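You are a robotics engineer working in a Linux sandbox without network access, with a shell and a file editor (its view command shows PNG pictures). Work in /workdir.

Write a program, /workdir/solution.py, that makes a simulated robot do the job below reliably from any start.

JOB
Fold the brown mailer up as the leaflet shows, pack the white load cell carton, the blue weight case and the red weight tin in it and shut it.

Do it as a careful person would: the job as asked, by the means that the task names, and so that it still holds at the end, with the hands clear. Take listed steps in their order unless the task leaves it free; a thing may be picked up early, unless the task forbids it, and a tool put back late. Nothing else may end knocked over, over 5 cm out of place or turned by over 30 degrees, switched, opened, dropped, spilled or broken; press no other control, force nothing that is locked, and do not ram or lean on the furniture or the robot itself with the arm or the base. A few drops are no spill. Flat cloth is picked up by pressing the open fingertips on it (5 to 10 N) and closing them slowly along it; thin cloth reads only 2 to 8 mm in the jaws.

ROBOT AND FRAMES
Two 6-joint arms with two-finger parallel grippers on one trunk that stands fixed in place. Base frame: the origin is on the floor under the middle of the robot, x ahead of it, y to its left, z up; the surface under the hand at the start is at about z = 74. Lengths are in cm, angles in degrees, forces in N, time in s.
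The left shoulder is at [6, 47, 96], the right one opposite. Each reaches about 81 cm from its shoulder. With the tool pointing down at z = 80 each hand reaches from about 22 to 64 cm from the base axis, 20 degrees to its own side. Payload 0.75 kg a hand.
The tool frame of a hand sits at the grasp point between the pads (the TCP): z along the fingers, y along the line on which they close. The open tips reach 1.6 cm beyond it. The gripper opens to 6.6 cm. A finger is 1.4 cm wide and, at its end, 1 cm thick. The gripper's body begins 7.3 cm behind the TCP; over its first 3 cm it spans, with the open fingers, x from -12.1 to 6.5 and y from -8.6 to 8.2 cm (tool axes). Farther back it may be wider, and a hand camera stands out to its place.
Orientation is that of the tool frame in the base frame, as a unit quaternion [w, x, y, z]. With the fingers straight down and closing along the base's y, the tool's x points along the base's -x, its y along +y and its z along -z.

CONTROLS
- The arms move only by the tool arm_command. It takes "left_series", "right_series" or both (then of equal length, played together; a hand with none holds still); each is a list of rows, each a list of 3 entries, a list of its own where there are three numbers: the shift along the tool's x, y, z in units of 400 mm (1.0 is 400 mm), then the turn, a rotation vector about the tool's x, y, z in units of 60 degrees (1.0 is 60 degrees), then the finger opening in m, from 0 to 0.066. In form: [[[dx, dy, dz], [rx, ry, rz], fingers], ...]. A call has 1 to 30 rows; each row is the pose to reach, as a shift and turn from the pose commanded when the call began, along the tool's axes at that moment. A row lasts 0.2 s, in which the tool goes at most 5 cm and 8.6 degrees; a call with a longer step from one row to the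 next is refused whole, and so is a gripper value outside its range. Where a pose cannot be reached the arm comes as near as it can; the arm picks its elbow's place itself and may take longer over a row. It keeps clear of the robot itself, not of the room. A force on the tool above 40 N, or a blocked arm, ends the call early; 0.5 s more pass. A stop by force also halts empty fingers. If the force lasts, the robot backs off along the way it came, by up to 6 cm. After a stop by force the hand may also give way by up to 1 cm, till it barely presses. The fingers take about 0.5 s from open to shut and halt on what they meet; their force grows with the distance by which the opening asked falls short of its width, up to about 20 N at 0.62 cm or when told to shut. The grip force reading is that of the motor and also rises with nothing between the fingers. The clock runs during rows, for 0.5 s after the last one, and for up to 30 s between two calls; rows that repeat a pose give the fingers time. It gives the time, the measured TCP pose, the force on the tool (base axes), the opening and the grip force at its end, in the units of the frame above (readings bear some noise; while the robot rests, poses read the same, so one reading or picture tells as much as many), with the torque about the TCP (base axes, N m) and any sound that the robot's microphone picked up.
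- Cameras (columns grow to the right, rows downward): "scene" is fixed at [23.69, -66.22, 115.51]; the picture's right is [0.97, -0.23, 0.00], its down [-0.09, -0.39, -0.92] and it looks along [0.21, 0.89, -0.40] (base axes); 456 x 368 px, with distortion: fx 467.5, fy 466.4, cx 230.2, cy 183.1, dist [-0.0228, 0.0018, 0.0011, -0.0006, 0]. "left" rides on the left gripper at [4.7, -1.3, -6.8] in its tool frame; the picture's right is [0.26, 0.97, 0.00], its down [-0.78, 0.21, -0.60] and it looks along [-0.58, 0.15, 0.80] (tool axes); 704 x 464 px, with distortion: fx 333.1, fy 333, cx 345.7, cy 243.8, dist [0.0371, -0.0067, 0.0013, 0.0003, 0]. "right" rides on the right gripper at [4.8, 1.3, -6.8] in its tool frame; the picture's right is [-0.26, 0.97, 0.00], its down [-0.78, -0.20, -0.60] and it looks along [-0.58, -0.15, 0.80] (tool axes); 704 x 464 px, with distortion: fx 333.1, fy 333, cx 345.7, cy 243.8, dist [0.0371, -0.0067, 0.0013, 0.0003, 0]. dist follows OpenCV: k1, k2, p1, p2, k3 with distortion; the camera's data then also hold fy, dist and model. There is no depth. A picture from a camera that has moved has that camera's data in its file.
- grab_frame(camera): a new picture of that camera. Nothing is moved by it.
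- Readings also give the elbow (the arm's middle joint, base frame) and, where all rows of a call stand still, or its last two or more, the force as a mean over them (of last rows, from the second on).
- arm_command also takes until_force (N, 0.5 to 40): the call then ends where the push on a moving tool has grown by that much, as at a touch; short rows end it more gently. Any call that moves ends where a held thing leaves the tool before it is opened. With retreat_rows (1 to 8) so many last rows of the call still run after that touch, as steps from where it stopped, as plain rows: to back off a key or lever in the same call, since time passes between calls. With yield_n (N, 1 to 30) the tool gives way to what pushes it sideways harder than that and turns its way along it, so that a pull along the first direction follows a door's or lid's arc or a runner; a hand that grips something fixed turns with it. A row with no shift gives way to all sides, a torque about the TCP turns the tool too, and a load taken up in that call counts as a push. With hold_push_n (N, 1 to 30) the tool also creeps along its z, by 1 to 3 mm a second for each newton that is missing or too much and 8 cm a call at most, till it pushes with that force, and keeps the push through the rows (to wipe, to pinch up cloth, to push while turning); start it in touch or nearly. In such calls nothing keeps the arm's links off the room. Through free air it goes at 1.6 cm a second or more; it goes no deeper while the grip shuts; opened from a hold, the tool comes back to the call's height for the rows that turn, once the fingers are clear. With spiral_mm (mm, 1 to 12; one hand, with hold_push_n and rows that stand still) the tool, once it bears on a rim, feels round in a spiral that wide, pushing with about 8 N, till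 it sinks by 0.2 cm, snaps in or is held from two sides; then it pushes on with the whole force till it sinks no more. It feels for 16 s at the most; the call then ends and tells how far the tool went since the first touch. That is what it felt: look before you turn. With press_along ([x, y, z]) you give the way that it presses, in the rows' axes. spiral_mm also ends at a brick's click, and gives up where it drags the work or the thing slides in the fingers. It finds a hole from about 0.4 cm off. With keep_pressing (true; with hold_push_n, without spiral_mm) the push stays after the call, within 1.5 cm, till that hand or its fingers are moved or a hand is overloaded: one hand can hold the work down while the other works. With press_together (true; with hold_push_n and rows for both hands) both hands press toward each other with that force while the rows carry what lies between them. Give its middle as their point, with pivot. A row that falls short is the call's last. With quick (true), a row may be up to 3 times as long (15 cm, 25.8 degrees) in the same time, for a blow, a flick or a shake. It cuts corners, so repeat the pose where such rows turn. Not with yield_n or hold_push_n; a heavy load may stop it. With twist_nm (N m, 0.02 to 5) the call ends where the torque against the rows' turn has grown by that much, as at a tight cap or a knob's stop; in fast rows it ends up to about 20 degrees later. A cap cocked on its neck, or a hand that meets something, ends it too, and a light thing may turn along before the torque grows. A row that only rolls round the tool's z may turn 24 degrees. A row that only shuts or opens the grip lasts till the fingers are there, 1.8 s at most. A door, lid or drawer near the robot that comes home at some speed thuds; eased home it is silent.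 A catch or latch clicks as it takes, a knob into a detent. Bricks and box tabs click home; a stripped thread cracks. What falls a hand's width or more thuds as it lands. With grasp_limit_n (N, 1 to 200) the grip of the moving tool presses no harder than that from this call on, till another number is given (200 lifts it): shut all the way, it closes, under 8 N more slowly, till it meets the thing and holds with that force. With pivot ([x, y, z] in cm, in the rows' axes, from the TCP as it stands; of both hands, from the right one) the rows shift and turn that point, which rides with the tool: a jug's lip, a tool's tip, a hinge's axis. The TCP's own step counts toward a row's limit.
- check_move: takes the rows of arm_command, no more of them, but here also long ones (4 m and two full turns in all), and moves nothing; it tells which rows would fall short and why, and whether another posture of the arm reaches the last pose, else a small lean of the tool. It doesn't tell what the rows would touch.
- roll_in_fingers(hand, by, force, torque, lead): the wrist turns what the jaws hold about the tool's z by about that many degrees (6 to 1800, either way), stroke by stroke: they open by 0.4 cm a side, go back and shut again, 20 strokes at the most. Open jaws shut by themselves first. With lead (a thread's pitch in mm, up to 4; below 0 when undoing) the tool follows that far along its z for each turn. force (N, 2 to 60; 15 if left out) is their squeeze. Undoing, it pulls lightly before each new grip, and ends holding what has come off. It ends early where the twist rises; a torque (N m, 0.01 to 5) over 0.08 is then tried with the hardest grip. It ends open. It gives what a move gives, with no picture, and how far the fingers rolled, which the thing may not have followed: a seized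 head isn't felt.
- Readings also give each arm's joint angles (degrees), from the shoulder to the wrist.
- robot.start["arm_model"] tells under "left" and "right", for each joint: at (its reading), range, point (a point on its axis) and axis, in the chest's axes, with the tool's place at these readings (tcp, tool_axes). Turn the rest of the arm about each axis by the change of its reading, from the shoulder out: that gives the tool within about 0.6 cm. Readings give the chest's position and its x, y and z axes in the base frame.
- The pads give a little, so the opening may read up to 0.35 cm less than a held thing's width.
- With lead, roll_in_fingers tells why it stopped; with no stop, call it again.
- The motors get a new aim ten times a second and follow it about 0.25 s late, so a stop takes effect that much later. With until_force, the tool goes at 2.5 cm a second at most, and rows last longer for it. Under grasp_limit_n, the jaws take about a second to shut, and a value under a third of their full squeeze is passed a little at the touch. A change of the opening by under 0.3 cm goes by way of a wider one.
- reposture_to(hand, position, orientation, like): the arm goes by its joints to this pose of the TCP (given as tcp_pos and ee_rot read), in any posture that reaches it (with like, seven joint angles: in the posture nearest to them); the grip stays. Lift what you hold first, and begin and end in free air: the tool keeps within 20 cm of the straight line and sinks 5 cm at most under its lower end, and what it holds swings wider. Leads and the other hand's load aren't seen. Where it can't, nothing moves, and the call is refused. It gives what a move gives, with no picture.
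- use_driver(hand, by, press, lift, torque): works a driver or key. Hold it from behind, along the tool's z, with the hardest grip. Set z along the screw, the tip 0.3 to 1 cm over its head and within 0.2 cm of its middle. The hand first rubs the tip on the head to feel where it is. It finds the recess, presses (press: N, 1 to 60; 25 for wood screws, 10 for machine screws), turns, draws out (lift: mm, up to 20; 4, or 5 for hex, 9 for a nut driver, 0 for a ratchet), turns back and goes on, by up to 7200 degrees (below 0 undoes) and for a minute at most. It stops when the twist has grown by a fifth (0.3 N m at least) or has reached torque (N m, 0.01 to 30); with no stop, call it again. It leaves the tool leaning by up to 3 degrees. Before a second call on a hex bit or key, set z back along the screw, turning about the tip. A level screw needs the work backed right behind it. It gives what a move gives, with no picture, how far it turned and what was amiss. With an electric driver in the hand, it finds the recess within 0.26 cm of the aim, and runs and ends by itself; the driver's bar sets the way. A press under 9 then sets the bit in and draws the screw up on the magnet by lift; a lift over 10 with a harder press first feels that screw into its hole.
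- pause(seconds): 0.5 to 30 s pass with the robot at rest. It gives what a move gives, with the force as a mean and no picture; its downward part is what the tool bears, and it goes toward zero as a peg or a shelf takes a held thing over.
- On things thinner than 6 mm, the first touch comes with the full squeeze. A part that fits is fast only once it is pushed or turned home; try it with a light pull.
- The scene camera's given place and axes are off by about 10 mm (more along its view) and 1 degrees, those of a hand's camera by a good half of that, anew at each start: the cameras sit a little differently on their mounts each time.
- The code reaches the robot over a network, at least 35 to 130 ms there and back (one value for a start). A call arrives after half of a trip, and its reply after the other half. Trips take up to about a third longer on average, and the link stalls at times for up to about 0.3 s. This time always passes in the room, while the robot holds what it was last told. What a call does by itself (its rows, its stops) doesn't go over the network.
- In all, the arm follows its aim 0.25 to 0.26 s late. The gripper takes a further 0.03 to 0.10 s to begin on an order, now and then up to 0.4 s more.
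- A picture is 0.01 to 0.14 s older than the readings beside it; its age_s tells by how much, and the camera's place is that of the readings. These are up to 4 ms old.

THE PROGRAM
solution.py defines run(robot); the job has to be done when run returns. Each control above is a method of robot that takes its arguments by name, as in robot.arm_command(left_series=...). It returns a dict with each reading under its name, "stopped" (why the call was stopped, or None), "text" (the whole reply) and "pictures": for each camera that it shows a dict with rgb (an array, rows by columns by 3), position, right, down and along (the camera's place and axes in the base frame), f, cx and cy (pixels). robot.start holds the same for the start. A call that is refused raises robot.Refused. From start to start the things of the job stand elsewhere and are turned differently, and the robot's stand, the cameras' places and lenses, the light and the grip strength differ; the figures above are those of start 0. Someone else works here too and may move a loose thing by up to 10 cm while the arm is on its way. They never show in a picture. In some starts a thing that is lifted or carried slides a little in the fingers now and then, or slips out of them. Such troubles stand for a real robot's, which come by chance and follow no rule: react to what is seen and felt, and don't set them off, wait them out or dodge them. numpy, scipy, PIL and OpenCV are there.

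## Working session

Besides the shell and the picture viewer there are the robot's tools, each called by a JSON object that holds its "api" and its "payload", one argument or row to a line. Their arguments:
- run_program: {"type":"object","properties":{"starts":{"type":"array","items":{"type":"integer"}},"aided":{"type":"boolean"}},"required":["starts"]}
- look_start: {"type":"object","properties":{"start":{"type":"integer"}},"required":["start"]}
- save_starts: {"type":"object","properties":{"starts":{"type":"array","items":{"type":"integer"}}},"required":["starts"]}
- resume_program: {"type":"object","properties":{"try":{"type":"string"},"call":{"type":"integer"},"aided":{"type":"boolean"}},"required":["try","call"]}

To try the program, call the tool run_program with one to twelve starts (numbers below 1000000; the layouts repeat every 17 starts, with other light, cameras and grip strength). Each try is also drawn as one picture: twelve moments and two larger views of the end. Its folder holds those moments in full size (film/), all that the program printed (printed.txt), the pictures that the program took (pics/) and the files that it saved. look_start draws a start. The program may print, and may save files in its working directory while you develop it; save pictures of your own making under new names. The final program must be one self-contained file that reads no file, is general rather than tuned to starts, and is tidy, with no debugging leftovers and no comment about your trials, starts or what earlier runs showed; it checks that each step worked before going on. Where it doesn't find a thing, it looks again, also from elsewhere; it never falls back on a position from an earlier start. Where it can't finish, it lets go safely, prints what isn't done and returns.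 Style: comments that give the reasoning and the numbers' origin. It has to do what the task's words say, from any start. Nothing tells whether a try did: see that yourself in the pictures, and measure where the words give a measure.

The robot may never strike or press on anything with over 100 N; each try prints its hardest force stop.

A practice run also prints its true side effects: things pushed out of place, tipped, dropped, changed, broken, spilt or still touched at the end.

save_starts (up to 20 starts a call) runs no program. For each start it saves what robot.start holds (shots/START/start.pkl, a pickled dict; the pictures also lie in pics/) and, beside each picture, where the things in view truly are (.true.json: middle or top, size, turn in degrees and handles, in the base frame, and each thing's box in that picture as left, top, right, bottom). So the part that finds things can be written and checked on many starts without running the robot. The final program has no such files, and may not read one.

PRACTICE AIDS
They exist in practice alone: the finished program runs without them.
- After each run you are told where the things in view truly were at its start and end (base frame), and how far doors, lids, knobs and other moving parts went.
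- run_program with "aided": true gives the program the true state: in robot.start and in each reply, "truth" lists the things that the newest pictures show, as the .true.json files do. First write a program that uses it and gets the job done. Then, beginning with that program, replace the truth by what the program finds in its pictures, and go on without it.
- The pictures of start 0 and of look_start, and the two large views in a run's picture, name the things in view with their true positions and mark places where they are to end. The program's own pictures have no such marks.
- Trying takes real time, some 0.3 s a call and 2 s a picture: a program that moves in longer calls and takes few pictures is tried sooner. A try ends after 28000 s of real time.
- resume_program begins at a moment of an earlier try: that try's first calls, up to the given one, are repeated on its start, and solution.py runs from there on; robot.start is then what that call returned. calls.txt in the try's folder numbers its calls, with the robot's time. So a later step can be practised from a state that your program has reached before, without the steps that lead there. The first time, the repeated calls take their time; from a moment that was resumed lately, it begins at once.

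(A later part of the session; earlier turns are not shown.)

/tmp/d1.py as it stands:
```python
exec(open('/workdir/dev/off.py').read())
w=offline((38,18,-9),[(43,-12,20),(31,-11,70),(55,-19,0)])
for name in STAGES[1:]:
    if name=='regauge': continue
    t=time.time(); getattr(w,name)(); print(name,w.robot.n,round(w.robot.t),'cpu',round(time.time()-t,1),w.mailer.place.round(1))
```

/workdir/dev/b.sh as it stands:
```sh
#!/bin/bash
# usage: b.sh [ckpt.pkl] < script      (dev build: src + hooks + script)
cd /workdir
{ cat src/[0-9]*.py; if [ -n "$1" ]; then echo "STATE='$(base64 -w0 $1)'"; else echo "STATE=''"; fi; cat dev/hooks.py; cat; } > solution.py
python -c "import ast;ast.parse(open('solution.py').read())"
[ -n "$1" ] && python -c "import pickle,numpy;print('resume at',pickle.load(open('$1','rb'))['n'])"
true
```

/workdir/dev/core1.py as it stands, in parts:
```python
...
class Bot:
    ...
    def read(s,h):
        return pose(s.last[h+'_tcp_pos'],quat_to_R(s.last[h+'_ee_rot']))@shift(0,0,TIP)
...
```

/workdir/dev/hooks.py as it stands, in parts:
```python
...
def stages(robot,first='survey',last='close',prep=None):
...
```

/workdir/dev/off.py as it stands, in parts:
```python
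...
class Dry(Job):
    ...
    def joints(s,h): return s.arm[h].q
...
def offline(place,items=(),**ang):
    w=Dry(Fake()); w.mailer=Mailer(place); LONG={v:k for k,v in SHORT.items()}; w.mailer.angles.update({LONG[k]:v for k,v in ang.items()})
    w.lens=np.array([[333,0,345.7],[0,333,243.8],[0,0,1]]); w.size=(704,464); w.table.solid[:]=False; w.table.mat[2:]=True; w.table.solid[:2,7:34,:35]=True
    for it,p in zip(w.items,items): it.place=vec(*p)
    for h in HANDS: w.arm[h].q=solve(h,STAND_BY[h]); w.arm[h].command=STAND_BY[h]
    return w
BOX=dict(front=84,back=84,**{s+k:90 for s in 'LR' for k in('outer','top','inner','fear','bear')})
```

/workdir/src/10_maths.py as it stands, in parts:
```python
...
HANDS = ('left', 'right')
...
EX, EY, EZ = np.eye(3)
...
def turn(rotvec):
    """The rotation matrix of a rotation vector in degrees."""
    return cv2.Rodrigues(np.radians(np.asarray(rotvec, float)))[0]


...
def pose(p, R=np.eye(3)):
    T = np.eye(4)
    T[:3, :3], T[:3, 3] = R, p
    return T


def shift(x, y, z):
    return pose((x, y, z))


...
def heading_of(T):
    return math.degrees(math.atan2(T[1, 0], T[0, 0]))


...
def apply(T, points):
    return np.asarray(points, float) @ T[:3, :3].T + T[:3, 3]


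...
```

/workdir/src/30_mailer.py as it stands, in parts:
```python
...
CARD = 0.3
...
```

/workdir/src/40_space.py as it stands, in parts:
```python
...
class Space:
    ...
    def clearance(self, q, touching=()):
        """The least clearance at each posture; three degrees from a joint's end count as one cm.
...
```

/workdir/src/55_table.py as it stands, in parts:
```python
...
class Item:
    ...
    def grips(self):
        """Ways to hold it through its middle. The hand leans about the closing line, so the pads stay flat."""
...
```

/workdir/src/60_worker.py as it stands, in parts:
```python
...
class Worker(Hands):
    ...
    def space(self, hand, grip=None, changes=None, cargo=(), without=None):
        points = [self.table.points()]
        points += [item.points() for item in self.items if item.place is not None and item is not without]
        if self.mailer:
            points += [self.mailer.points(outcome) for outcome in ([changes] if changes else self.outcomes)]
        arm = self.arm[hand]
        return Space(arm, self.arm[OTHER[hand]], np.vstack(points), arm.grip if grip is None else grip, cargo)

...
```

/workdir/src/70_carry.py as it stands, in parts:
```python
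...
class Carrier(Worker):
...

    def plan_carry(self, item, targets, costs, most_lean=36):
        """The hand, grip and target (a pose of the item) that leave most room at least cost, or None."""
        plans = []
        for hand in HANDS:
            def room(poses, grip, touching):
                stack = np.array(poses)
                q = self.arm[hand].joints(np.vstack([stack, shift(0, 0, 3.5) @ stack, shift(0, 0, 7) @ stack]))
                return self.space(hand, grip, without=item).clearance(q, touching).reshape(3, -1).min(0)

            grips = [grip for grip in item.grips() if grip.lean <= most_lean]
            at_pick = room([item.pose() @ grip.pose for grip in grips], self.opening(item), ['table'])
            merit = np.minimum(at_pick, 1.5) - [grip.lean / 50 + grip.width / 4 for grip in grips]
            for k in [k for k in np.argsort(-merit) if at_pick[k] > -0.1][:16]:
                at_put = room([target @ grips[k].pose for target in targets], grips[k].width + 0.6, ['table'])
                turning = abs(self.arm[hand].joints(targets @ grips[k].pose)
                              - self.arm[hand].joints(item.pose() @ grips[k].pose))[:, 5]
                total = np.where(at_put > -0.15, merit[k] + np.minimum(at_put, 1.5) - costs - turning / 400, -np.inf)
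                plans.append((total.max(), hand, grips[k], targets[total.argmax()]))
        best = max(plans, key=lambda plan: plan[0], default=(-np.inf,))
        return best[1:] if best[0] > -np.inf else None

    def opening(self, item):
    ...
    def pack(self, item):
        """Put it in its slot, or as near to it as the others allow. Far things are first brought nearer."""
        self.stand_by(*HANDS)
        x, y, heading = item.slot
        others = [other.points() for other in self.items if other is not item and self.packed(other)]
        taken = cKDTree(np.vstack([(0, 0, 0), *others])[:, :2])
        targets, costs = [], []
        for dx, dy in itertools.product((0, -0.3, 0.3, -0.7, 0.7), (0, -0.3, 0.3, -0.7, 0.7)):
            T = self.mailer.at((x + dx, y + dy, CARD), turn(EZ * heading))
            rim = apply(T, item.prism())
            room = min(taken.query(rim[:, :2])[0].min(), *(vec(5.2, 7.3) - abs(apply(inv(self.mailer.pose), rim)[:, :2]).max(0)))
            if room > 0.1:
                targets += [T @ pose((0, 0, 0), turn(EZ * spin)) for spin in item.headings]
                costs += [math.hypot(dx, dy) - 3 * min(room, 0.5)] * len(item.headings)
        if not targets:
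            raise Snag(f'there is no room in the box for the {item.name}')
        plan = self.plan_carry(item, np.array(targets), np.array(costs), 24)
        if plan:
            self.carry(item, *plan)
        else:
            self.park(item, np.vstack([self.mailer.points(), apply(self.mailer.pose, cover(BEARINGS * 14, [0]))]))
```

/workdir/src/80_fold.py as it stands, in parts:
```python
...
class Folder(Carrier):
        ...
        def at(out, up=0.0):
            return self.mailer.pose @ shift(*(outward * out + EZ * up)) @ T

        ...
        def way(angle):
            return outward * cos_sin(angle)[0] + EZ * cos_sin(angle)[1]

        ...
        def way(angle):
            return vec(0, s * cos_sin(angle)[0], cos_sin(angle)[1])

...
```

```bash
cd /workdir; cat > /tmp/d2.py <<'E'
exec(open('/workdir/dev/off.py').read())
for place in [(33.7,-.5,0),(35.3,1.5,4),(34.5,0,0)]:
  w=offline(place,[(45,-21,30),(30.5,-21.5,60),(55,-19,0)],**BOX,lid=-48,Lwing=8)
  w.items[0].place=np.r_[apply(w.mailer.pose,(0.4,3.55,0))[:2],place[2]]; w.items[0].level=.3
  for it in w.items[1:]:
    x,y,hd=it.slot
    for hand in HANDS:
        sp=w.space(hand,0,without=it); best=[]
        for g in it.grips():
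            if g.lean>24: continue
            T=w.mailer.at((x,y,CARD),turn(EZ*hd))@g.pose
            sp.grip=g.width+.6
            c=sp.clearance(w.arm[hand].joints(np.array([shift(0,0,z)@T for z in(0,3.5,7)])),['table'])
            best.append((c.min().round(2),g.width,g.lean,round(heading_of(T)),c.round(1)))
        print(place,it.colour,hand,*sorted(best,key=lambda b:-b[0])[:2])
    it.place=np.r_[apply(w.mailer.pose,(x,y,0))[:2],place[2]+hd]; it.level=.3
E
python /tmp/d2.py | sed 's/np.float64//g'
```

```text
(33.7, -0.5, 0) blue left ((0.04), 5.6, 12, 0, array([0. , 1.1, 2.2])) ((0.04), 5.6, 12, 180, array([0. , 1.1, 2.2]))
(33.7, -0.5, 0) blue right ((0.04), 5.6, 12, 0, array([0. , 1.1, 2.2])) ((0.04), 5.6, 12, 180, array([0. , 1.1, 2.2]))
(33.7, -0.5, 0) red left ((0.57), 4.4, 0, 180, array([0.6, 1.5, 2.4])) ((0.57), 4.4, 0, 0, array([0.6, 1.5, 2.4]))
(33.7, -0.5, 0) red right ((0.57), 4.4, 0, 180, array([0.6, 1.5, 2.4])) ((0.57), 4.4, 0, 0, array([0.6, 1.5, 2.4]))
(35.3, 1.5, 4) blue left ((0.04), 5.6, 12, 4, array([0. , 1.1, 2.2])) ((0.04), 5.6, 12, -176, array([0. , 1.1, 2.2]))
(35.3, 1.5, 4) blue right ((0.04), 5.6, 12, 4, array([0. , 1.1, 2.2])) ((0.04), 5.6, 12, -176, array([0. , 1.1, 2.2]))
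(35.3, 1.5, 4) red left ((0.57), 4.4, 0, -176, array([0.6, 1.5, 2.4])) ((0.57), 4.4, 0, 4, array([0.6, 1.5, 2.4]))
(35.3, 1.5, 4) red right ((0.57), 4.4, 0, -176, array([0.6, 1.5, 2.4])) ((0.57), 4.4, 0, 4, array([0.6, 1.5, 2.4]))
(34.5, 0, 0) blue left ((0.04), 5.6, 12, 0, array([0. , 1.1, 2.2])) ((0.04), 5.6, 12, 180, array([0. , 1.1, 2.2]))
(34.5, 0, 0) blue right ((0.04), 5.6, 12, 0, array([0. , 1.1, 2.2])) ((0.04), 5.6, 12, 180, array([0. , 1.1, 2.2]))
(34.5, 0, 0) red left ((0.57), 4.4, 0, 180, array([0.6, 1.5, 2.4])) ((0.57), 4.4, 0, 0, array([0.6, 1.5, 2.4]))
(34.5, 0, 0) red right ((0.57), 4.4, 0, 180, array([0.6, 1.5, 2.4])) ((0.57), 4.4, 0, 0, array([0.6, 1.5, 2.4]))
```

```bash
cd /workdir; python - <<'E'
def sub(f,a,b):
    s=open(f).read(); assert s.count(a)==1,(f,a,s.count(a)); open(f,'w').write(s.replace(a,b))
sub('src/70_carry.py','''            for k in [k for k in np.argsort(-merit) if at_pick[k] > -0.1][:16]:
''','''            enough = len(plans) + 12
            for k in [k for k in np.argsort(-merit) if at_pick[k] > -0.1][:40]:
''')
sub('src/70_carry.py','''                plans.append((total.max(), hand, grips[k], targets[total.argmax()]))
        best = max(plans, key=lambda plan: plan[0], default=(-np.inf,))
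        return best[1:] if best[0] > -np.inf else None
''','''                if total.max() > -np.inf:
                    plans.append((total.max(), hand, grips[k], targets[total.argmax()]))
                if len(plans) == enough:
                    break
        return max(plans, key=lambda plan: plan[0])[1:] if plans else None
''')
E
python /tmp/d1.py 2>&1 | tail -32
```

```text
   carry white right lean 0 w 3.4 [ 43. -12.  20.] -> [ 45.5 -21.5] 30
   carry blue right lean 0 w 4.4 [ 31. -11.  70.] -> [ 30.5 -21.5] 60
make_room 21 34 cpu 5.4 [38. 18. -9.]
place_blank 40 71 cpu 3.0 [35.8  7.   0. ]
     tight fly left -0.7 raise_back
back_wall 99 179 cpu 4.7 [41.5  6.5  0. ]
front_wall 130 244 cpu 2.1 [41.5  6.5  0. ]
     margin left 0.4 ['<lambda>', 'fold_ear', 'move']
ears 201 467 cpu 7.1 [41.5  6.5  0. ]
sides 296 598 cpu 4.8 [41.5  6.5  0. ]
place_box 306 616 cpu 1.6 [33.7 -0.5  0. ]
   carry white right lean 6 w 3.4 [ 45.5 -21.5  30. ] -> [33.8  2.3] 0
   carry blue right lean 0 w 4.4 [ 30.5 -21.5  60. ] -> [ 30.5 -21.5] 60
   carry blue right lean 0 w 4.4 [ 30.5 -21.5  60. ] -> [ 30.5 -21.5] 60
   carry blue right lean 0 w 4.4 [ 30.5 -21.5  60. ] -> [ 30.5 -21.5] 60
   carry blue right lean 0 w 4.4 [ 30.5 -21.5  60. ] -> [ 30.5 -21.5] 60
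   carry blue right lean 0 w 4.4 [ 30.5 -21.5  60. ] -> [ 30.5 -21.5] 60
   carry blue right lean 0 w 4.4 [ 30.5 -21.5  60. ] -> [ 30.5 -21.5] 60
   carry blue right lean 0 w 4.4 [ 30.5 -21.5  60. ] -> [ 30.5 -21.5] 60
Traceback (most recent call last):
  File "/tmp/d1.py", line 5, in <module>
    t=time.time(); getattr(w,name)(); print(name,w.robot.n,round(w.robot.t),'cpu',round(time.time()-t,1),w.mailer.place.round(1))
                   ~~~~~~~~~~~~~~~^^
  File "<string>", line 2014, in pack_all
  File "<string>", line 1938, in pursue
GiveUp: could not pack the blue weight case
```

```bash
cd /workdir; cat > /tmp/d3.py <<'E'
exec(open('/workdir/dev/off.py').read())
place=(33.7,-.5,0)
w=offline(place,[(45,-21,30),(30.5,-21.5,60),(55,-19,0)],**BOX,lid=-48,Lwing=8)
w.items[0].place=np.r_[apply(w.mailer.pose,(0.4,3.55,0))[:2],place[2]]; w.items[0].level=.3
it=w.items[1]; x,y,hd=it.slot; hand='right'
sp=w.space(hand,0,without=it)
for g in it.grips():
    if g.lean>24 or g.width<5: continue
    sp.grip=6.6; a=sp.clearance(w.arm[hand].joints(np.array([shift(0,0,z)@it.pose()@g.pose for z in(0,3.5,7)])),['table'])
    sp.grip=6.2; b=[sp.clearance(w.arm[hand].joints(np.array([shift(0,0,z)@w.mailer.at((x,y,CARD),turn(EZ*(hd+s)))@g.pose for z in(0,3.5,7)])),['table']).min() for s in(0,180)]
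    print(g.lean,round(heading_of(g.pose)),a.round(1),np.round(b,2))
print(w.plan_carry(it,np.array([w.mailer.at((x,y,CARD),turn(EZ*(hd+s))) for s in (0,180)]),np.zeros(2),24))
E
python /tmp/d3.py
```

```text
24 -90 [-4.3 -2.   1.5] [-0.29 -2.68]
18 -90 [-3.3 -0.5  2.9] [-0.09 -2.23]
12 -90 [-1.9  1.   4.3] [ 0.04 -2.78]
6 -90 [-0.4  2.4  5.6] [ 0.01 -1.85]
0 -90 [1.  3.1 5.8] [-0.01 -0.4 ]
6 -90 [1.8 3.1 5.8] [-0.78  0.01]
12 -90 [1.6 3.2 5.9] [-1.7   0.04]
18 -90 [1.4 3.2 5.9] [-2.18 -0.09]
24 -90 [1.2 3.2 5.9] [-1.27 -0.71]
24 90 [1.2 3.2 5.9] [-2.68 -0.29]
18 90 [1.4 3.2 5.9] [-2.23 -0.09]
12 90 [1.6 3.2 5.9] [-2.78  0.04]
6 90 [1.8 3.1 5.8] [-1.85  0.01]
0 90 [1.9 3.1 5.8] [-0.4  -0.01]
6 90 [2.  3.1 5.8] [ 0.01 -0.78]
12 90 [2.1 2.9 5. ] [ 0.04 -1.7 ]
18 90 [1.4 2.  4. ] [-0.09 -2.18]
24 90 [0.7 1.1 3. ] [-0.71 -1.27]
('right', Grip(pose=array([[ 0.  ,  1.  , -0.  , -0.  ],
       [ 0.99, -0.  , -0.1 , -0.06],
       [-0.1 , -0.  , -0.99,  0.27],
       [ 0.  ,  0.  ,  0.  ,  1.  ]]), width=5.6, lean=6), array([[ 0. , -1. ,  0. , 36.3],
       [ 1. ,  0. ,  0. , -3. ],
       [ 0. ,  0. ,  1. , 74.3],
       [ 0. ,  0. ,  0. ,  1. ]]))
```

```bash
cd /workdir; python - <<'E'
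def sub(f,a,b):
    s=open(f).read(); assert s.count(a)==1,(f,a,s.count(a)); open(f,'w').write(s.replace(a,b))
sub('src/70_carry.py','costs += [math.hypot(dx, dy) - 3 * min(room, 0.5)] * len(item.headings)','costs += [2.5 * math.hypot(dx, dy) - 3 * min(room, 0.35)] * len(item.headings)')
sub('src/70_carry.py','most_lean=36):','most_lean=36, least_room=0.0):')
sub('src/70_carry.py','np.where(at_put > -0.15, merit[k] + np.minimum(at_put, 1.5) - costs - turning / 400, -np.inf)','merit[k] + np.minimum(at_put, 1.5) + np.minimum(at_put, 0) - costs - turning / 400\n                total[at_put < least_room] = -np.inf')
sub('src/70_carry.py','plan = self.plan_carry(item, np.array(targets), np.array(costs), 24)','# A finger may brush a wall: the box is light and gives way.\n        plan = self.plan_carry(item, np.array(targets), np.array(costs), 24, -0.45)')
E
python /tmp/d1.py 2>&1 | tail -32
```

```text
   carry white right lean 0 w 3.4 [ 43. -12.  20.] -> [ 45.5 -21.5] 30
   carry blue right lean 0 w 4.4 [ 31. -11.  70.] -> [ 30.5 -21.5] 60
make_room 21 34 cpu 5.4 [38. 18. -9.]
place_blank 40 71 cpu 3.0 [35.8  7.   0. ]
     tight fly left -0.7 raise_back
back_wall 99 179 cpu 5.1 [41.5  6.5  0. ]
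front_wall 130 244 cpu 2.4 [41.5  6.5  0. ]
     margin left 0.4 ['<lambda>', 'fold_ear', 'move']
ears 201 467 cpu 7.5 [41.5  6.5  0. ]
sides 296 598 cpu 4.3 [41.5  6.5  0. ]
place_box 306 616 cpu 1.5 [33.7 -0.5  0. ]
   carry white right lean 6 w 3.4 [ 45.5 -21.5  30. ] -> [34.1  3. ] 0
   carry blue right lean 0 w 5.6 [ 30.5 -21.5  60. ] -> [36.3 -3. ] 90
   carry red right lean 0 w 4.4 [ 55. -19.   0.] -> [31.4 -3.2] 30
pack_all 342 690 cpu 10.5 [33.7 -0.5  0. ]
     room right [1.  1.3 1.7 0.6]
     room right [1.7 1.8 2.6 2.2 1.7 1.1]
     margin right 1.7 ['crease_wing', 'crease', 'move']
     room left [2.  1.3 1.9 2.2 1.7 1.1]
lid_flaps 375 829 cpu 7.6 [33.7 -0.5  0. ]
     room left [1.6 2.7 2.9 2.7]
     room left [ 4.3 -0.4  4.2 -0.4  4.2 -0.4]
     room right [-0.9  4.3 -0.9  4.2 -0.9  4.2]
wings 404 949 cpu 6.0 [35.8  3.   5. ]
     room right [ 0.9  0.6  1.4 -0.8 -1.6  1.1]
close 423 1014 cpu 2.8 [35.8  3.   5. ]
```

```bash
cd /workdir; dev/b.sh <<'E'
def run(robot): stages(robot)
E
```

```text
(no output)
```

{"api": "run_program", "payload": {
  "starts": [4,2,0],
  "aided": true
}}

```text
start 4: the program ran to its end; ended at 1109 s after 442 calls; force stops 1, the hardest at 40 N; side effects: order box is still touched; order box left back ear is still touched; picture: runs/058_start4/film.png
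truly, at the start (base frame, cm): brown mailer middle [34.8, 8.3, 74.1], turned -77.0 degrees; white load cell carton middle [52.6, -9.3, 74.8], turned 161.0 degrees; brown mailer inside top [35.2, 8.4, 74.3], turned -77.0 degrees; blue weight case middle [61.7, -8.8, 74.8], turned 97.0 degrees; red weight tin middle [54.4, -17.0, 74.8], turned -71.0 degrees; brown mailer left back ear middle [40.5, 20.9, 74.1], turned to 0.0 degrees (shut 90.0, open 0.0); brown mailer left outer wall middle [32.1, 19.8, 74.1], turned to -0.0 degrees (shut 90.0, open 0.0); brown mailer left wall top middle [31.4, 22.9, 74.1], turned to 0.0 degrees (shut 90.0, open 0.0); brown mailer back wall middle [43.1, 10.3, 74.1], turned to -0.0 degrees (shut 90.0, open 0.0); brown mailer left inner wall middle [30.6, 26.0, 74.1], turned to 0.0 degrees (shut 90.0, open 0.0); brown mailer left lid wing middle [49.1, 21.8, 74.1], turned to 0.0 degrees (shut 90.0, open 0.0); blue spacer middle [36.5, -29.0, 74.6], turned -86.0 degrees; brown mailer left front ear middle [24.1, 17.1, 74.1], turned to -0.0 degrees (shut 90.0, open 0.0); thumb nut middle [44.0, -29.0, 74.7], turned 0.0 degrees; brown mailer lid middle [51.3, 12.2, 74.1], turned to -0.0 degrees (shut 90.0, open 0.0); brown mailer right inner wall middle [38.9, -9.4, 74.1], turned to 0.0 degrees (shut 90.0, open 0.0)
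truly, at the end (base frame, cm): brown mailer middle [42.4, 6.1, 74.1], turned -91.0 degrees; white load cell carton middle [57.2, -23.8, 74.8], turned 179.0 degrees; brown mailer inside top [42.8, 6.1, 74.3], turned -91.0 degrees; blue weight case middle [61.7, -8.8, 74.8], turned 97.0 degrees; red weight tin middle [54.4, -17.0, 74.8], turned -71.0 degrees; brown mailer left back ear middle [46.3, 14.6, 77.3], turned to 87.8 degrees (shut 90.0, open 0.0); brown mailer left front ear middle [38.9, 15.5, 77.3], turned to 72.1 degrees (shut 90.0, open 0.0); brown mailer left outer wall middle [42.7, 17.9, 74.2], turned to 0.4 degrees (shut 90.0, open 0.0); brown mailer front wall middle [36.3, 6.3, 77.0], turned to 79.9 degrees (shut 90.0, open 0.0); brown mailer back wall middle [48.6, 6.0, 77.0], turned to 79.8 degrees (shut 90.0, open 0.0); brown mailer left wall top middle [42.8, 21.1, 74.2], turned to 0.0 degrees (shut 90.0, open 0.0); brown mailer left inner wall middle [42.9, 24.3, 74.2], turned to -0.1 degrees (shut 90.0, open 0.0); brown mailer right front ear middle [38.5, -2.1, 77.3], turned to 93.9 degrees (shut 90.0, open 0.0); brown mailer right back ear middle [45.9, -2.3, 77.3], turned to 93.7 degrees (shut 90.0, open 0.0); brown mailer lid middle [53.7, 5.9, 82.9], turned to -45.9 degrees (shut 90.0, open 0.0); brown mailer left lid wing middle [53.7, 15.7, 83.3], turned to 11.3 degrees (shut 90.0, open 0.0)
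truly, parts that move: brown mailer left back ear turns from 90 (shut) to 0 (open) degrees: 0 at the start, -51.3 to 147.2 on the way, 87.8 at the end; brown mailer left outer wall turns from 90 (shut) to 0 (open) degrees: -0 at the start, -0 to 6.9 on the way, 0.4 at the end; brown mailer left wall top turns from 90 (shut) to 0 (open) degrees: 0 at the start, 0 to 0.1 on the way, 0 at the end; brown mailer back wall turns from 90 (shut) to 0 (open) degrees: -0 at the start, -0.1 to 152.7 on the way, 79.8 at the end; brown mailer left inner wall turns from 90 (shut) to 0 (open) degrees: 0 at the start, -0.1 to 0 on the way, -0.1 at the end; brown mailer left lid wing turns from 90 (shut) to 0 (open) degrees: 0 at the start, -5 to 97.8 on the way, 11.3 at the end; brown mailer left front ear turns from 90 (shut) to 0 (open) degrees: -0 at the start, -22.3 to 148.7 on the way, 72.1 at the end; brown mailer lid turns from 90 (shut) to 0 (open) degrees: -0 at the start, -54.8 to 5.2 on the way, -45.9 at the end
0.3 0.4] Lfear 93/72 Lbear 88/88
   touch l rise -0.21 e [-0.2  0.2 -0. ] Fz 21
   592 #252 look r [0.81] [41.9  5.6 -0.8] [0.  0.2 1.2] Lfear 93/72
   663 #275 look rrrr [0.91, 0.9, 0.91, 0.91] [41.9  5.7 -1. ] [0.  0.4 1. ] Lfear 93/72 Rfear 92/90
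   735 #298 look rrrr [0.86, 0.83, 0.83, 0.78] [42.   5.8 -0. ] [-0.1  0.4  1. ] Lfear 94/72 Rfear 92/72 Rbear 89/88
CKPT ears 298 t 735 pics 52 cpu 118
   touch r rise -0.12 e [-0.2 -0.1 -0. ] Fz 13
   !! 331 ['stopped in row 3 (right hand): the held thing left the tool; the commanded pose is now the']
   !! 332 ['stopped in row 4 (right hand): the held thing left the tool; the commanded pose is now the']
   846 #353 look rrrr [0.92, 0.83, 0.84, 0.84] [42.5  5.8  1.7] [-0.   0.2  0.7] Lfear 94/72 Rfear 92/84 Rbear 89/83 Router 46 Rtop 55 Rinner 54
   !! 367 ['stopped in row 2 (right hand): the force on the tool passed its limit at 40 N (the reading']
While trying to lock the right wall: stopped in row 2 (right hand): the force on the tool passed its limit at 40 N (the readings are from after the stop); the commanded pose is now the measured one.
   927 #383 look lrrr [0.83, 0.85, 0.83, 0.81] [42.2  6.4 -1.2] [0.  0.3 0.8] Router 51 Rtop 30/17 Rinner 52/63
   touch l rise -0.20 e [-0.3  0.2 -0.1] Fz 22
   950 #390 look r [0.87] [42.3  6.4 -1.4] [-0.   0.3  0.6] Lfear 94/72
  1023 #416 look rrrr [0.81, 0.77, 0.79, 0.82] [42.4  6.5 -0.7] [0.  0.3 0.3] Lfear 94/72 Router 27 Rtop 81 Rinner 98
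  1109 #442 look rrrr [0.79, 0.78, 0.74, 0.77] [42.4  6.5 -0.7] [0.  0.4 0.3] Lfear 94/72 Router 18 Rtop 84 Rinner 95
old(f'lock the {hand} wall', {f'{hand} outer': 80, f'{hand} top': 55, f'{hand} inner': 75},
    ~~~~~~~~~^^^^^^^^^^^^^^^^^^^^^^^^^^^^^^^^^^^^^^^^^^^^^^^^^^^^^^^^^^^^^^^^^^^^^^^^^^^^^^^^^^^^^^^^
              lambda: self.roll_side(hand))
              ^^^^^^^^^^^^^^^^^^^^^^^^^^^^^
  File "solution.py", line 1944, in fold
    self.pursue(aim, lambda: self.outcomes == [{}] and all(self.mailer.angles[name] >= least for name, least in limits.items()),
    ~~~~~~~~~~~^^^^^^^^^^^^^^^^^^^^^^^^^^^^^^^^^^^^^^^^^^^^^^^^^^^^^^^^^^^^^^^^^^^^^^^^^^^^^^^^^^^^^^^^^^^^^^^^^^^^^^^^^^^^^^^^^
                lambda: self.outcomes == [{}] and action(), lambda: self.look(*limits, *also))
                ^^^^^^^^^^^^^^^^^^^^^^^^^^^^^^^^^^^^^^^^^^^^^^^^^^^^^^^^^^^^^^^^^^^^^^^^^^^^^^
  File "solution.py", line 1940, in pursue
    raise GiveUp(f'could not {aim}')
<run_path>.GiveUp: could not lock the right wall

real 2054 pic time 115

start 2: the program ran to its end; ended at 168 s after 64 calls; force stops 0; side effects: none; picture: runs/058_start2/film.png
truly, at the start (base frame, cm): brown mailer middle [35.5, 30.7, 74.1], turned -105.0 degrees; white load cell carton middle [57.3, 8.0, 74.8], turned -110.0 degrees; brown mailer inside top [35.9, 30.6, 74.3], turned -105.0 degrees; blue weight case middle [28.6, -8.8, 74.8], turned 27.0 degrees; red weight tin middle [43.5, -1.4, 74.8], turned -45.0 degrees; blue spacer middle [36.5, -19.0, 74.6], turned -86.0 degrees; thumb nut middle [44.0, -19.0, 74.7], turned 0.0 degrees; brown mailer right inner wall middle [30.7, 13.1, 74.1], turned to 0.0 degrees (shut 90.0, open 0.0); bar load cell middle [29.0, -23.5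, 76.5], turned -90.0 degrees; brown mailer front wall middle [27.3, 32.9, 74.1], turned to 0.0 degrees (shut 90.0, open 0.0); brown mailer right wall top middle [31.6, 16.2, 74.1], turned to 0.0 degrees (shut 90.0, open 0.0); overload stop middle [51.5, -19.0, 74.6], turned -90.0 degrees; brown mailer left front ear middle [30.3, 43.5, 74.1], turned to -0.0 degrees (shut 90.0, open 0.0); brown mailer right back ear middle [40.7, 17.8, 74.1], turned to 0.0 degrees (shut 90.0, open 0.0); blue spacer middle [36.5, -27.5, 74.6], turned -95.0 degrees; brown mailer left outer wall middle [38.7, 42.0, 74.1], turned to -0.0 degrees (shut 90.0, open 0.0)
truly, at the end (base frame, cm): brown mailer middle [35.5, 30.7, 74.1], turned -105.0 degrees; white load cell carton middle [57.3, 8.0, 74.8], turned -110.0 degrees; brown mailer inside top [35.9, 30.6, 74.3], turned -105.0 degrees; blue weight case middle [28.6, -8.8, 74.8], turned 27.0 degrees; red weight tin middle [43.5, -1.4, 74.8], turned -45.0 degrees; brown mailer right lid wing middle [49.4, 16.7, 74.1], turned to 0.0 degrees (shut 90.0, open 0.0); balance base middle [36.5, -47.0, 76.8], turned -90.0 degrees; brown mailer right back ear middle [40.7, 17.8, 74.1], turned to 0.0 degrees (shut 90.0, open 0.0); brown mailer lid middle [51.9, 26.2, 74.1], turned to -0.0 degrees (shut 90.0, open 0.0); brown mailer tuck flap middle [59.6, 24.0, 74.1], turned to -0.0 degrees (shut 90.0, open 0.0); brown mailer back wall middle [43.8, 28.4, 74.1], turned to -0.0 degrees (shut 90.0, open 0.0); brown mailer right outer wall middle [32.4, 19.3, 74.1], turned to -0.0 degrees (shut 90.0, open 0.0); brown mailer right wall top middle [31.6, 16.2, 74.1], turned to 0.0 degrees (shut 90.0, open 0.0); brown mailer right inner wall middle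 [30.7, 13.1, 74.1], turned to 0.0 degrees (shut 90.0, open 0.0); mailer leaflet middle [77.4, 21.1, 87.3], turned -88.0 degrees; blue spacer middle [36.5, -27.5, 74.6], turned -95.0 degrees
truly, parts that move: brown mailer right inner wall turns from 90 (shut) to 0 (open) degrees: 0 at the start, 0 to 0 on the way, 0 at the end; brown mailer front wall turns from 90 (shut) to 0 (open) degrees: 0 at the start, 0 to 0 on the way, 0 at the end; brown mailer right wall top turns from 90 (shut) to 0 (open) degrees: 0 at the start, 0 to 0 on the way, 0 at the end; brown mailer left front ear turns from 90 (shut) to 0 (open) degrees: -0 at the start, -0 to -0 on the way, -0 at the end; brown mailer right back ear turns from 90 (shut) to 0 (open) degrees: 0 at the start, 0 to 0 on the way, 0 at the end; brown mailer left outer wall turns from 90 (shut) to 0 (open) degrees: -0 at the start, -0 to -0 on the way, -0 at the end; brown mailer right front ear turns from 90 (shut) to 0 (open) degrees: -0 at the start, -0 to -0 on the way, -0 at the end; brown mailer right outer wall turns from 90 (shut) to 0 (open) degrees: -0 at the start, -0 to -0 on the way, -0 at the end
mailer [ 35.61  30.54 -15.4 ] 12 1 edge 22 white [57.4  8.  70.9] err[0.1 0. ] blue None red [43.7 -1.4 68.6] err[0.2 0. ]
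CKPT survey 45 t 116 pics 17 cpu 18
While trying to move the white load cell carton aside: there is no way to move the white load cell carton aside.
   found  [57.3  7.9 70.1] err[ 0.  -0.1] blue None r
While trying to move the white load cell carton aside: there is no way to move the white load cell carton aside.
   found  [57.3  7.9 69.9] err[ 0.  -0.1] blue None r
While trying to move the white load cell carton aside: there is no way to move the white load cell carton aside.
   found  [57.3  8.  70.4] err[ 0. -0.] blue None red
While trying to move the white load cell carton aside: there is no way to move the white load cell carton aside.
   found  [57.3  7.9 70.3] err[ 0.  -0.1] blue None r
While trying to move the white load cell carton aside: there is no way to move the white load cell carton aside.
   found  [57.3  7.9 69.9] err[ 0.  -0.1] blue None r
While trying to move the white load cell carton aside: there is no way to move the white load cell carton aside.
   found  [57.3  7.9 70.3] err[-0.  -0.1] blue None r
Traceback (most recent call last):
  File "solution.py", line 2118, in stages
    getattr(w,name)()
    ~~~~~~~~~~~~~~~^^
  File "solution.py", line 1978, in make_room
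    self.pursue(f'move the {item.name} aside',
    ~~~~~~~~~~~^^^^^^^^^^^^^^^^^^^^^^^^^^^^^^^
  File "solution.py", line 1940, in pursue
    raise GiveUp(f'could not {aim}')
<run_path>.GiveUp: could not move the white load cell carton aside

real 209 pic time 39

start 0: the program ran to its end; ended at 1229 s after 479 calls; force stops 3, the hardest at 42 N; side effects: none; picture: runs/058_start0/film.png
truly, at the start (base frame, cm): brown mailer middle [38.3, 18.0, 74.1], turned -99.0 degrees; white load cell carton middle [43.3, -12.3, 74.8], turned -72.0 degrees; brown mailer inside top [38.7, 17.9, 74.3], turned -99.0 degrees; blue weight case middle [31.4, -10.7, 74.8], turned 151.0 degrees; red weight tin middle [54.9, -19.4, 74.8], turned 167.0 degrees; brown mailer front wall middle [29.8, 19.3, 74.1], turned to 0.0 degrees (shut 90.0, open 0.0); brown mailer right inner wall middle [35.5, 0.0, 74.1], turned to 0.0 degrees (shut 90.0, open 0.0); brown mailer right front ear middle [28.3, 8.4, 74.1], turned to -0.0 degrees (shut 90.0, open 0.0); brown mailer right outer wall middle [36.5, 6.4, 74.1], turned to -0.0 degrees (shut 90.0, open 0.0); brown mailer right wall top middle [36.0, 3.2, 74.1], turned to 0.0 degrees (shut 90.0, open 0.0); brown mailer left front ear middle [31.6, 30.1, 74.1], turned to -0.0 degrees (shut 90.0, open 0.0); brown mailer back wall middle [46.7, 16.7, 74.1], turned to -0.0 degrees (shut 90.0, open 0.0); brown mailer right back ear middle [44.9, 5.9, 74.1], turned to 0.0 degrees (shut 90.0, open 0.0); brown mailer left outer wall middle [40.0, 29.6, 74.1], turned to -0.0 degrees (shut 90.0, open 0.0); blue spacer middle [36.5, -29.0, 74.6], turned -86.0 degrees; thumb nut middle [44.0, -29.0, 74.7], turned 0.0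 degrees
truly, at the end (base frame, cm): brown mailer middle [43.5, 7.1, 74.1], turned -89.0 degrees; white load cell carton middle [45.1, -21.6, 74.8], turned -150.0 degrees; brown mailer inside top [43.9, 7.1, 74.3], turned -89.0 degrees; blue weight case middle [59.0, -27.3, 74.8], turned -150.0 degrees; red weight tin middle [54.9, -19.4, 74.8], turned 167.0 degrees; brown mailer right lid wing middle [54.7, -2.5, 82.8], turned to -0.6 degrees (shut 90.0, open 0.0); brown mailer left lid wing middle [54.0, 17.0, 83.4], turned to 19.0 degrees (shut 90.0, open 0.0); brown mailer right inner wall middle [43.7, -5.3, 82.1], turned to -42.7 degrees (shut 90.0, open 0.0); brown mailer tuck flap middle [61.3, 7.5, 86.9], turned to 0.0 degrees (shut 90.0, open 0.0); brown mailer lid middle [54.4, 7.3, 82.7], turned to -53.8 degrees (shut 90.0, open 0.0); brown mailer right wall top middle [43.7, -5.1, 79.0], turned to 72.7 degrees (shut 90.0, open 0.0); brown mailer right back ear middle [47.1, -1.6, 77.1], turned to 83.1 degrees (shut 90.0, open 0.0); brown mailer left back ear middle [46.8, 15.8, 77.1], turned to 87.5 degrees (shut 90.0, open 0.0); brown mailer right outer wall middle [43.7, -3.5, 76.5], turned to 52.0 degrees (shut 90.0, open 0.0); brown mailer left inner wall middle [43.2, 25.3, 74.2], turned to -0.1 degrees (shut 90.0, open 0.0); brown mailer left wall top middle [43.2, 22.1, 74.2], turned to 0.1 degrees (shut 90.0, open 0.0)
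truly, parts that move: brown mailer front wall turns from 90 (shut) to 0 (open) degrees: 0 at the start, 0 to 144.4 on the way, 84.7 at the end; brown mailer right inner wall turns from 90 (shut) to 0 (open) degrees: 0 at the start, -101.4 to 112.4 on the way, -42.7 at the end; brown mailer right front ear turns from 90 (shut) to 0 (open) degrees: -0 at the start, -17.9 to 149.9 on the way, 89.2 at the end; brown mailer right outer wall turns from 90 (shut) to 0 (open) degrees: -0 at the start, -0.1 to 92.7 on the way, 52 at the end; brown mailer right wall top turns from 90 (shut) to 0 (open) degrees: 0 at the start, -0.4 to 129.1 on the way, 72.7 at the end; brown mailer left front ear turns from 90 (shut) to 0 (open) degrees: -0 at the start, -17.9 to 144.9 on the way, 70.7 at the end; brown mailer back wall turns from 90 (shut) to 0 (open) degrees: -0 at the start, -0.1 to 159.1 on the way, 84.8 at the end; brown mailer right back ear turns from 90 (shut) to 0 (open) degrees: 0 at the start, -72.4 to 139.3 on the way, 83.1 at the end
 -0.1 -0.1] Lfear 91/71 Router 46 Rtop 52 Rinner 43
   !! 401 ['stopped in row 2 (right hand): the force on the tool passed its limit at 40 N (the reading']
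While trying to lock the right wall: stopped in row 2 (right hand): the force on the tool passed its limit at 40 N (the readings are from after the stop); the commanded pose is now the measured one.
  1018 #417 look lrrr [0.78, 0.77, 0.72, 0.75] [43.1  5.8  0.7] [ 0.3 -0.1 -0.3] Router 48/52 Rtop 52/23 Rinner 40/65
   touch l rise -0.28 e [-0.2  0.2 -0. ] Fz 23
  1040 #424 look r [0.7] [43.4  5.6  0.7] [ 0.4 -0.1 -0.3] Lfear 91/71
   !! 431 ['stopped in row 3 (right hand): the force on the tool passed its limit at 40 N (the reading']
While trying to lock the right wall: stopped in row 3 (right hand): the force on the tool passed its limit at 40 N (the readings are from after the stop); the commanded pose is now the measured one.
  1102 #445 look lrrr [0.82, 0.79, 0.8, 0.8] [43.9  6.   3.9] [ 0.4 -0.1 -0.1] Lfear 91/71 Router 52 Rtop 55/74 Rinner 24/2
   touch l rise -0.28 e [-0.3  0.3 -0. ] Fz 23
  1123 #452 look r [0.8] [43.8  6.   3.8] [ 0.3 -0.1 -0.2] Lfear 91/71
   !! 468 ['stopped in row 3 (right hand): the force on the tool passed its limit at 42 N (the reading']
While trying to lock the right wall: stopped in row 3 (right hand): the force on the tool passed its limit at 42 N (the readings are from after the stop); the commanded pose is now the measured one.
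  1228 #479 look lrrr [0.7, 0.55, 0.56, 0.6, 0.6, 0.59, 0.59] [43.7  7.   1. ] [ 0.2 -0.1  0. ] Router 40/52 Rtop 31/73 Rinner 29/-43
old(f'lock the {hand} wall', {f'{hand} outer': 80, f'{hand} top': 55, f'{hand} inner': 75},
    ~~~~~~~~~^^^^^^^^^^^^^^^^^^^^^^^^^^^^^^^^^^^^^^^^^^^^^^^^^^^^^^^^^^^^^^^^^^^^^^^^^^^^^^^^^^^^^^^^
              lambda: self.roll_side(hand))
              ^^^^^^^^^^^^^^^^^^^^^^^^^^^^^
  File "solution.py", line 1944, in fold
    self.pursue(aim, lambda: self.outcomes == [{}] and all(self.mailer.angles[name] >= least for name, least in limits.items()),
    ~~~~~~~~~~~^^^^^^^^^^^^^^^^^^^^^^^^^^^^^^^^^^^^^^^^^^^^^^^^^^^^^^^^^^^^^^^^^^^^^^^^^^^^^^^^^^^^^^^^^^^^^^^^^^^^^^^^^^^^^^^^^
                lambda: self.outcomes == [{}] and action(), lambda: self.look(*limits, *also))
                ^^^^^^^^^^^^^^^^^^^^^^^^^^^^^^^^^^^^^^^^^^^^^^^^^^^^^^^^^^^^^^^^^^^^^^^^^^^^^^
  File "solution.py", line 1940, in pursue
    raise GiveUp(f'could not {aim}')
<run_path>.GiveUp: could not lock the right wall

real 2254 pic time 129
```

```bash
cd /workdir; grep -v '^ *[~^]\|File\|lambda\|self\.' runs/058_start4/printed.txt | cut -c1-170 | head -60; echo; grep -v '^ *[~^]\|File\|lambda\|self\.' runs/058_start0/printed.txt | cut -c1-170 | head -70
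```

```text
mailer [34.69  8.48 13.82] 12 1 edge 22 white [ 52.7  -8.9 161.9] err[0.1 0.4] blue [61.7 -8.3 97.9] err[0.  0.5] red [ 54.7 -16.5  48.6] err[0.3 0.5]
CKPT survey 43 t 100 pics 17 cpu 18
   carry white right lean 12 w 3.4 [ 52.7  -8.9 161.9] -> [ 57.5 -23. ] 180
   found  [ 57.4 -23.2 179.7] err[0.2 0.6] blue [61.7
CKPT make_room 57 t 130 pics 19 cpu 21
   touch l rise -0.19 e [-0.3  0.1 -0. ] Fz 9
   touch r rise -0.25 e [-0.1 -0.3 -0. ] Fz 13
   158 #71 look r [0.95] [36.   6.7  1.5] [0.  0.3 0.5] 
CKPT place_blank 71 t 158 pics 20 cpu 23
CKPT regauge 89 t 202 pics 28 cpu 32
   touch r rise -0.12 e [ 0.  -0.2 -0. ] Fz 15
   216 #95 look l [0.86] [36.1  6.5  1.3] [0.1 0.1 0.3] 
   touch l rise -0.12 e [-0.3  0.2 -0. ] Fz 10
   251 #117 look l [0.85] [36.5  7.  -1.4] [0.1 0.2 0.6] Lwing 50/51
   touch r rise -0.38 e [-0.1 -0.2 -0.1] Fz 21
   263 #125 look l [0.92] [36.4  7.2 -1.8] [0.1 0.3 0.2] Lwing 50/51
   328 #154 look l [0.85] [41.3  6.   1.3] [ 0.1 -0.   0.3] back 81/80 lid -44/-43 Lbear -28/-27 Lwing 10/10 Rbear -18
CKPT back_wall 154 t 328 pics 32 cpu 39
   touch r rise -0.26 e [ 0.1 -0.3 -0.1] Fz 21
   340 #161 look l [0.88] [41.5  6.2  1.5] [0.3 0.1 0.5] 
   touch l rise -0.22 e [-0.2  0.3  0. ] Fz 9
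   407 #190 look l [0.86] [41.8  6.   0.2] [-0.   0.3  0.2] front 87/87 Lfear -11 Rfear -10/-10
CKPT front_wall 190 t 407 pics 34 cpu 45
   touch r rise -0.27 e [-0.3 -0.2 -0.1] Fz 21
   423 #198 look l [0.85] [41.8  5.8 -0.4] [0.  0.2 0.6] 
   494 #220 look llll [0.76, 0.76, 0.78, 0.79] [41.8  5.9 -0.5] [0.  0.2 0.5] Lfear 93/89
   568 #243 look llll [0.83, 0.81, 0.83, 0.82] [41.9  6.  -0.6] [0.  0.3 0.4] Lfear 93/72 Lbear 88/88
   touch l rise -0.21 e [-0.2  0.2 -0. ] Fz 21
   592 #252 look r [0.81] [41.9  5.6 -0.8] [0.  0.2 1.2] Lfear 93/72
   663 #275 look rrrr [0.91, 0.9, 0.91, 0.91] [41.9  5.7 -1. ] [0.  0.4 1. ] Lfear 93/72 Rfear 92/90
   735 #298 look rrrr [0.86, 0.83, 0.83, 0.78] [42.   5.8 -0. ] [-0.1  0.4  1. ] Lfear 94/72 Rfear 92/72 Rbear 89/88
CKPT ears 298 t 735 pics 52 cpu 118
   touch r rise -0.12 e [-0.2 -0.1 -0. ] Fz 13
   !! 331 ['stopped in row 3 (right hand): the held thing left the tool; the commanded pose is now the']
   !! 332 ['stopped in row 4 (right hand): the held thing left the tool; the commanded pose is now the']
   846 #353 look rrrr [0.92, 0.83, 0.84, 0.84] [42.5  5.8  1.7] [-0.   0.2  0.7] Lfear 94/72 Rfear 92/84 Rbear 89/83 Router 46 Rtop 55 Rinner 54
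   !! 367 ['stopped in row 2 (right hand): the force on the tool passed its limit at 40 N (the reading']
While trying to lock the right wall: stopped in row 2 (right hand): the force on the tool passed its limit at 40 N (the readings are from after the stop); the commanded p
   927 #383 look lrrr [0.83, 0.85, 0.83, 0.81] [42.2  6.4 -1.2] [0.  0.3 0.8] Router 51 Rtop 30/17 Rinner 52/63
   touch l rise -0.20 e [-0.3  0.2 -0.1] Fz 22
   950 #390 look r [0.87] [42.3  6.4 -1.4] [-0.   0.3  0.6] Lfear 94/72
  1023 #416 look rrrr [0.81, 0.77, 0.79, 0.82] [42.4  6.5 -0.7] [0.  0.3 0.3] Lfear 94/72 Router 27 Rtop 81 Rinner 98
  1109 #442 look rrrr [0.79, 0.78, 0.74, 0.77] [42.4  6.5 -0.7] [0.  0.4 0.3] Lfear 94/72 Router 18 Rtop 84 Rinner 95
old(f'lock the {hand} wall', {f'{hand} outer': 80, f'{hand} top': 55, f'{hand} inner': 75},
    raise GiveUp(f'could not {aim}')
<run_path>.GiveUp: could not lock the right wall

real 2054 pic time 115

mailer [38.61 17.82 -8.78] 12 1 edge 22 white [ 43.5 -12.3 107.2] err[ 0.2 -0. ] blue None red [ 55.2 -19.5  26.6] err[ 0.3 -0.1]
CKPT survey 45 t 111 pics 17 cpu 18
   carry white right lean 0 w 3.4 [ 43.5 -12.3 107.2] -> [ 45.5 -21.5] 30
   found  [ 45.3 -21.6  30.2] err[0.2 0. ] blue None 
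   found  [ 31.7 -10.7 150.7] err[0.3 0. ] red [ 55.2
   carry blue right lean 24 w 5.6 [ 31.7 -10.7 150.7] -> [ 59.  -27.5] -150
   found  [ 31.7 -10.7 151.3] err[ 0.3 -0. ] red [ 55
   found  [ 59.2 -27.4  30.4] err[ 0.2 -0.1] red [ 55
CKPT make_room 80 t 178 pics 24 cpu 23
   touch l rise -0.25 e [-0.2  0.1 -0. ] Fz 16
   200 #90 look l [0.94] [36.6  8.  -8.6] [ 0.3 -0.2  0.4] 
   touch l rise -0.38 e [-0.3  0.2 -0. ] Fz 16
   touch r rise -0.22 e [-0.3 -0.4 -0. ] Fz 19
   225 #104 look l [0.92] [36.3  7.4  0.3] [0.4 0.1 0.3] 
CKPT place_blank 104 t 225 pics 26 cpu 27
CKPT regauge 122 t 265 pics 34 cpu 35
   touch r rise -0.10 e [-0.  -0.1 -0. ] Fz 14
   277 #128 look l [0.89] [36.4  7.4  0.4] [ 0.4 -0.  -0.6] 
   touch l rise -0.20 e [-0.3  0.2 -0. ] Fz 11
   318 #156 look llll [0.83, 0.82, 0.82, 0.82] [36.8  7.8 -2.3] [ 0.4 -0.  -0.3] Lwing 49/49
   touch r rise -0.30 e [-0.2 -0.2 -0.1] Fz 26
   331 #164 look l [0.86] [36.6  7.7 -2.8] [ 0.4 -0.1 -0.8] Lwing 49
   397 #193 look r [0.64, 0.68] [41.9  6.3  0.4] [ 0.5 -0.   0.4] back 84/83 lid -48/-47 Lbear -23/-41 Lwing -1/10 Rbear -41/-41
CKPT back_wall 193 t 397 pics 41 cpu 52
   touch r rise -0.23 e [ 0.1 -0.2 -0.1] Fz 23
   414 #200 look l [0.68] [41.9  6.2  0.4] [ 0.3 -0.2 -0.6] Lbear -23/-41
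   touch l rise -0.29 e [-0.2  0.4  0. ] Fz 12
   482 #229 look l [0.7] [42.8  5.9 -0.6] [ 0.5 -0.1 -0.6] front 86/86 Lfear -6 Lbear -23/-41 Rfear -6/-6
CKPT front_wall 229 t 482 pics 43 cpu 57
   touch r rise -0.11 e [-0.3 -0.2 -0.2] Fz 18
   496 #236 look l [0.65, 0.79] [42.6  5.8 -1.1] [ 0.4 -0.  -0.1] 
   577 #258 look llll [0.8, 0.79, 0.79, 0.8] [42.6  5.6 -0.9] [ 0.4 -0.2  0.1] Lfear 91/87
   655 #282 look llll [0.83, 0.83, 0.78, 0.77] [42.5  5.6 -0.9] [ 0.2 -0.1  0.1] Lfear 91/70 Lbear 88/88
   touch l rise -0.30 e [-0.1  0.3 -0. ] Fz 22
   682 #291 look r [0.81] [42.7  5.5 -1. ] [ 0.4 -0.1 -0. ] Lfear 91/70
   757 #314 look rrrr [0.75, 0.78, 0.8, 0.79] [42.6  5.6 -1.3] [ 0.3  0.  -0.3] Lfear 91/70 Rfear 88/89
   818 #334 look rr [0.83, 0.79] [43.2  5.9  2.6] [ 0.3 -0.  -0.4] Lfear 91/71 Rbear 84/83
CKPT ears 334 t 818 pics 59 cpu 128
   touch r rise -0.03 e [-0.2 -0.1 -0. ] Fz 9
   !! 363 ['stopped in row 3 (right hand): the held thing left the tool; the commanded pose is now the']
   !! 364 ['stopped in row 1 (right hand): the held thing left the tool; the commanded pose is now the']
   !! 366 ['stopped in row 3 (right hand): the held thing left the tool; the commanded pose is now the']
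   928 #387 look rrrr [0.83, 0.79, 0.78, 0.78] [43.6  5.9  3.9] [ 0.4 -0.1 -0.1] Lfear 91/71 Router 46 Rtop 52 Rinner 43
   !! 401 ['stopped in row 2 (right hand): the force on the tool passed its limit at 40 N (the reading']
While trying to lock the right wall: stopped in row 2 (right hand): the force on the tool passed its limit at 40 N (the readings are from after the stop); the commanded p
  1018 #417 look lrrr [0.78, 0.77, 0.72, 0.75] [43.1  5.8  0.7] [ 0.3 -0.1 -0.3] Router 48/52 Rtop 52/23 Rinner 40/65
   touch l rise -0.28 e [-0.2  0.2 -0. ] Fz 23
  1040 #424 look r [0.7] [43.4  5.6  0.7] [ 0.4 -0.1 -0.3] Lfear 91/71
   !! 431 ['stopped in row 3 (right hand): the force on the tool passed its limit at 40 N (the reading']
While trying to lock the right wall: stopped in row 3 (right hand): the force on the tool passed its limit at 40 N (the readings are from after the stop); the commanded p
  1102 #445 look lrrr [0.82, 0.79, 0.8, 0.8] [43.9  6.   3.9] [ 0.4 -0.1 -0.1] Lfear 91/71 Router 52 Rtop 55/74 Rinner 24/2
   touch l rise -0.28 e [-0.3  0.3 -0. ] Fz 23
  1123 #452 look r [0.8] [43.8  6.   3.8] [ 0.3 -0.1 -0.2] Lfear 91/71
   !! 468 ['stopped in row 3 (right hand): the force on the tool passed its limit at 42 N (the reading']
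While trying to lock the right wall: stopped in row 3 (right hand): the force on the tool passed its limit at 42 N (the readings are from after the stop); the commanded p
  1228 #479 look lrrr [0.7, 0.55, 0.56, 0.6, 0.6, 0.59, 0.59] [43.7  7.   1. ] [ 0.2 -0.1  0. ] Router 40/52 Rtop 31/73 Rinner 29/-43
old(f'lock the {hand} wall', {f'{hand} outer': 80, f'{hand} top': 55, f'{hand} inner': 75},
    raise GiveUp(f'could not {aim}')
<run_path>.GiveUp: could not lock the right wall

real 2254 pic time 129
```

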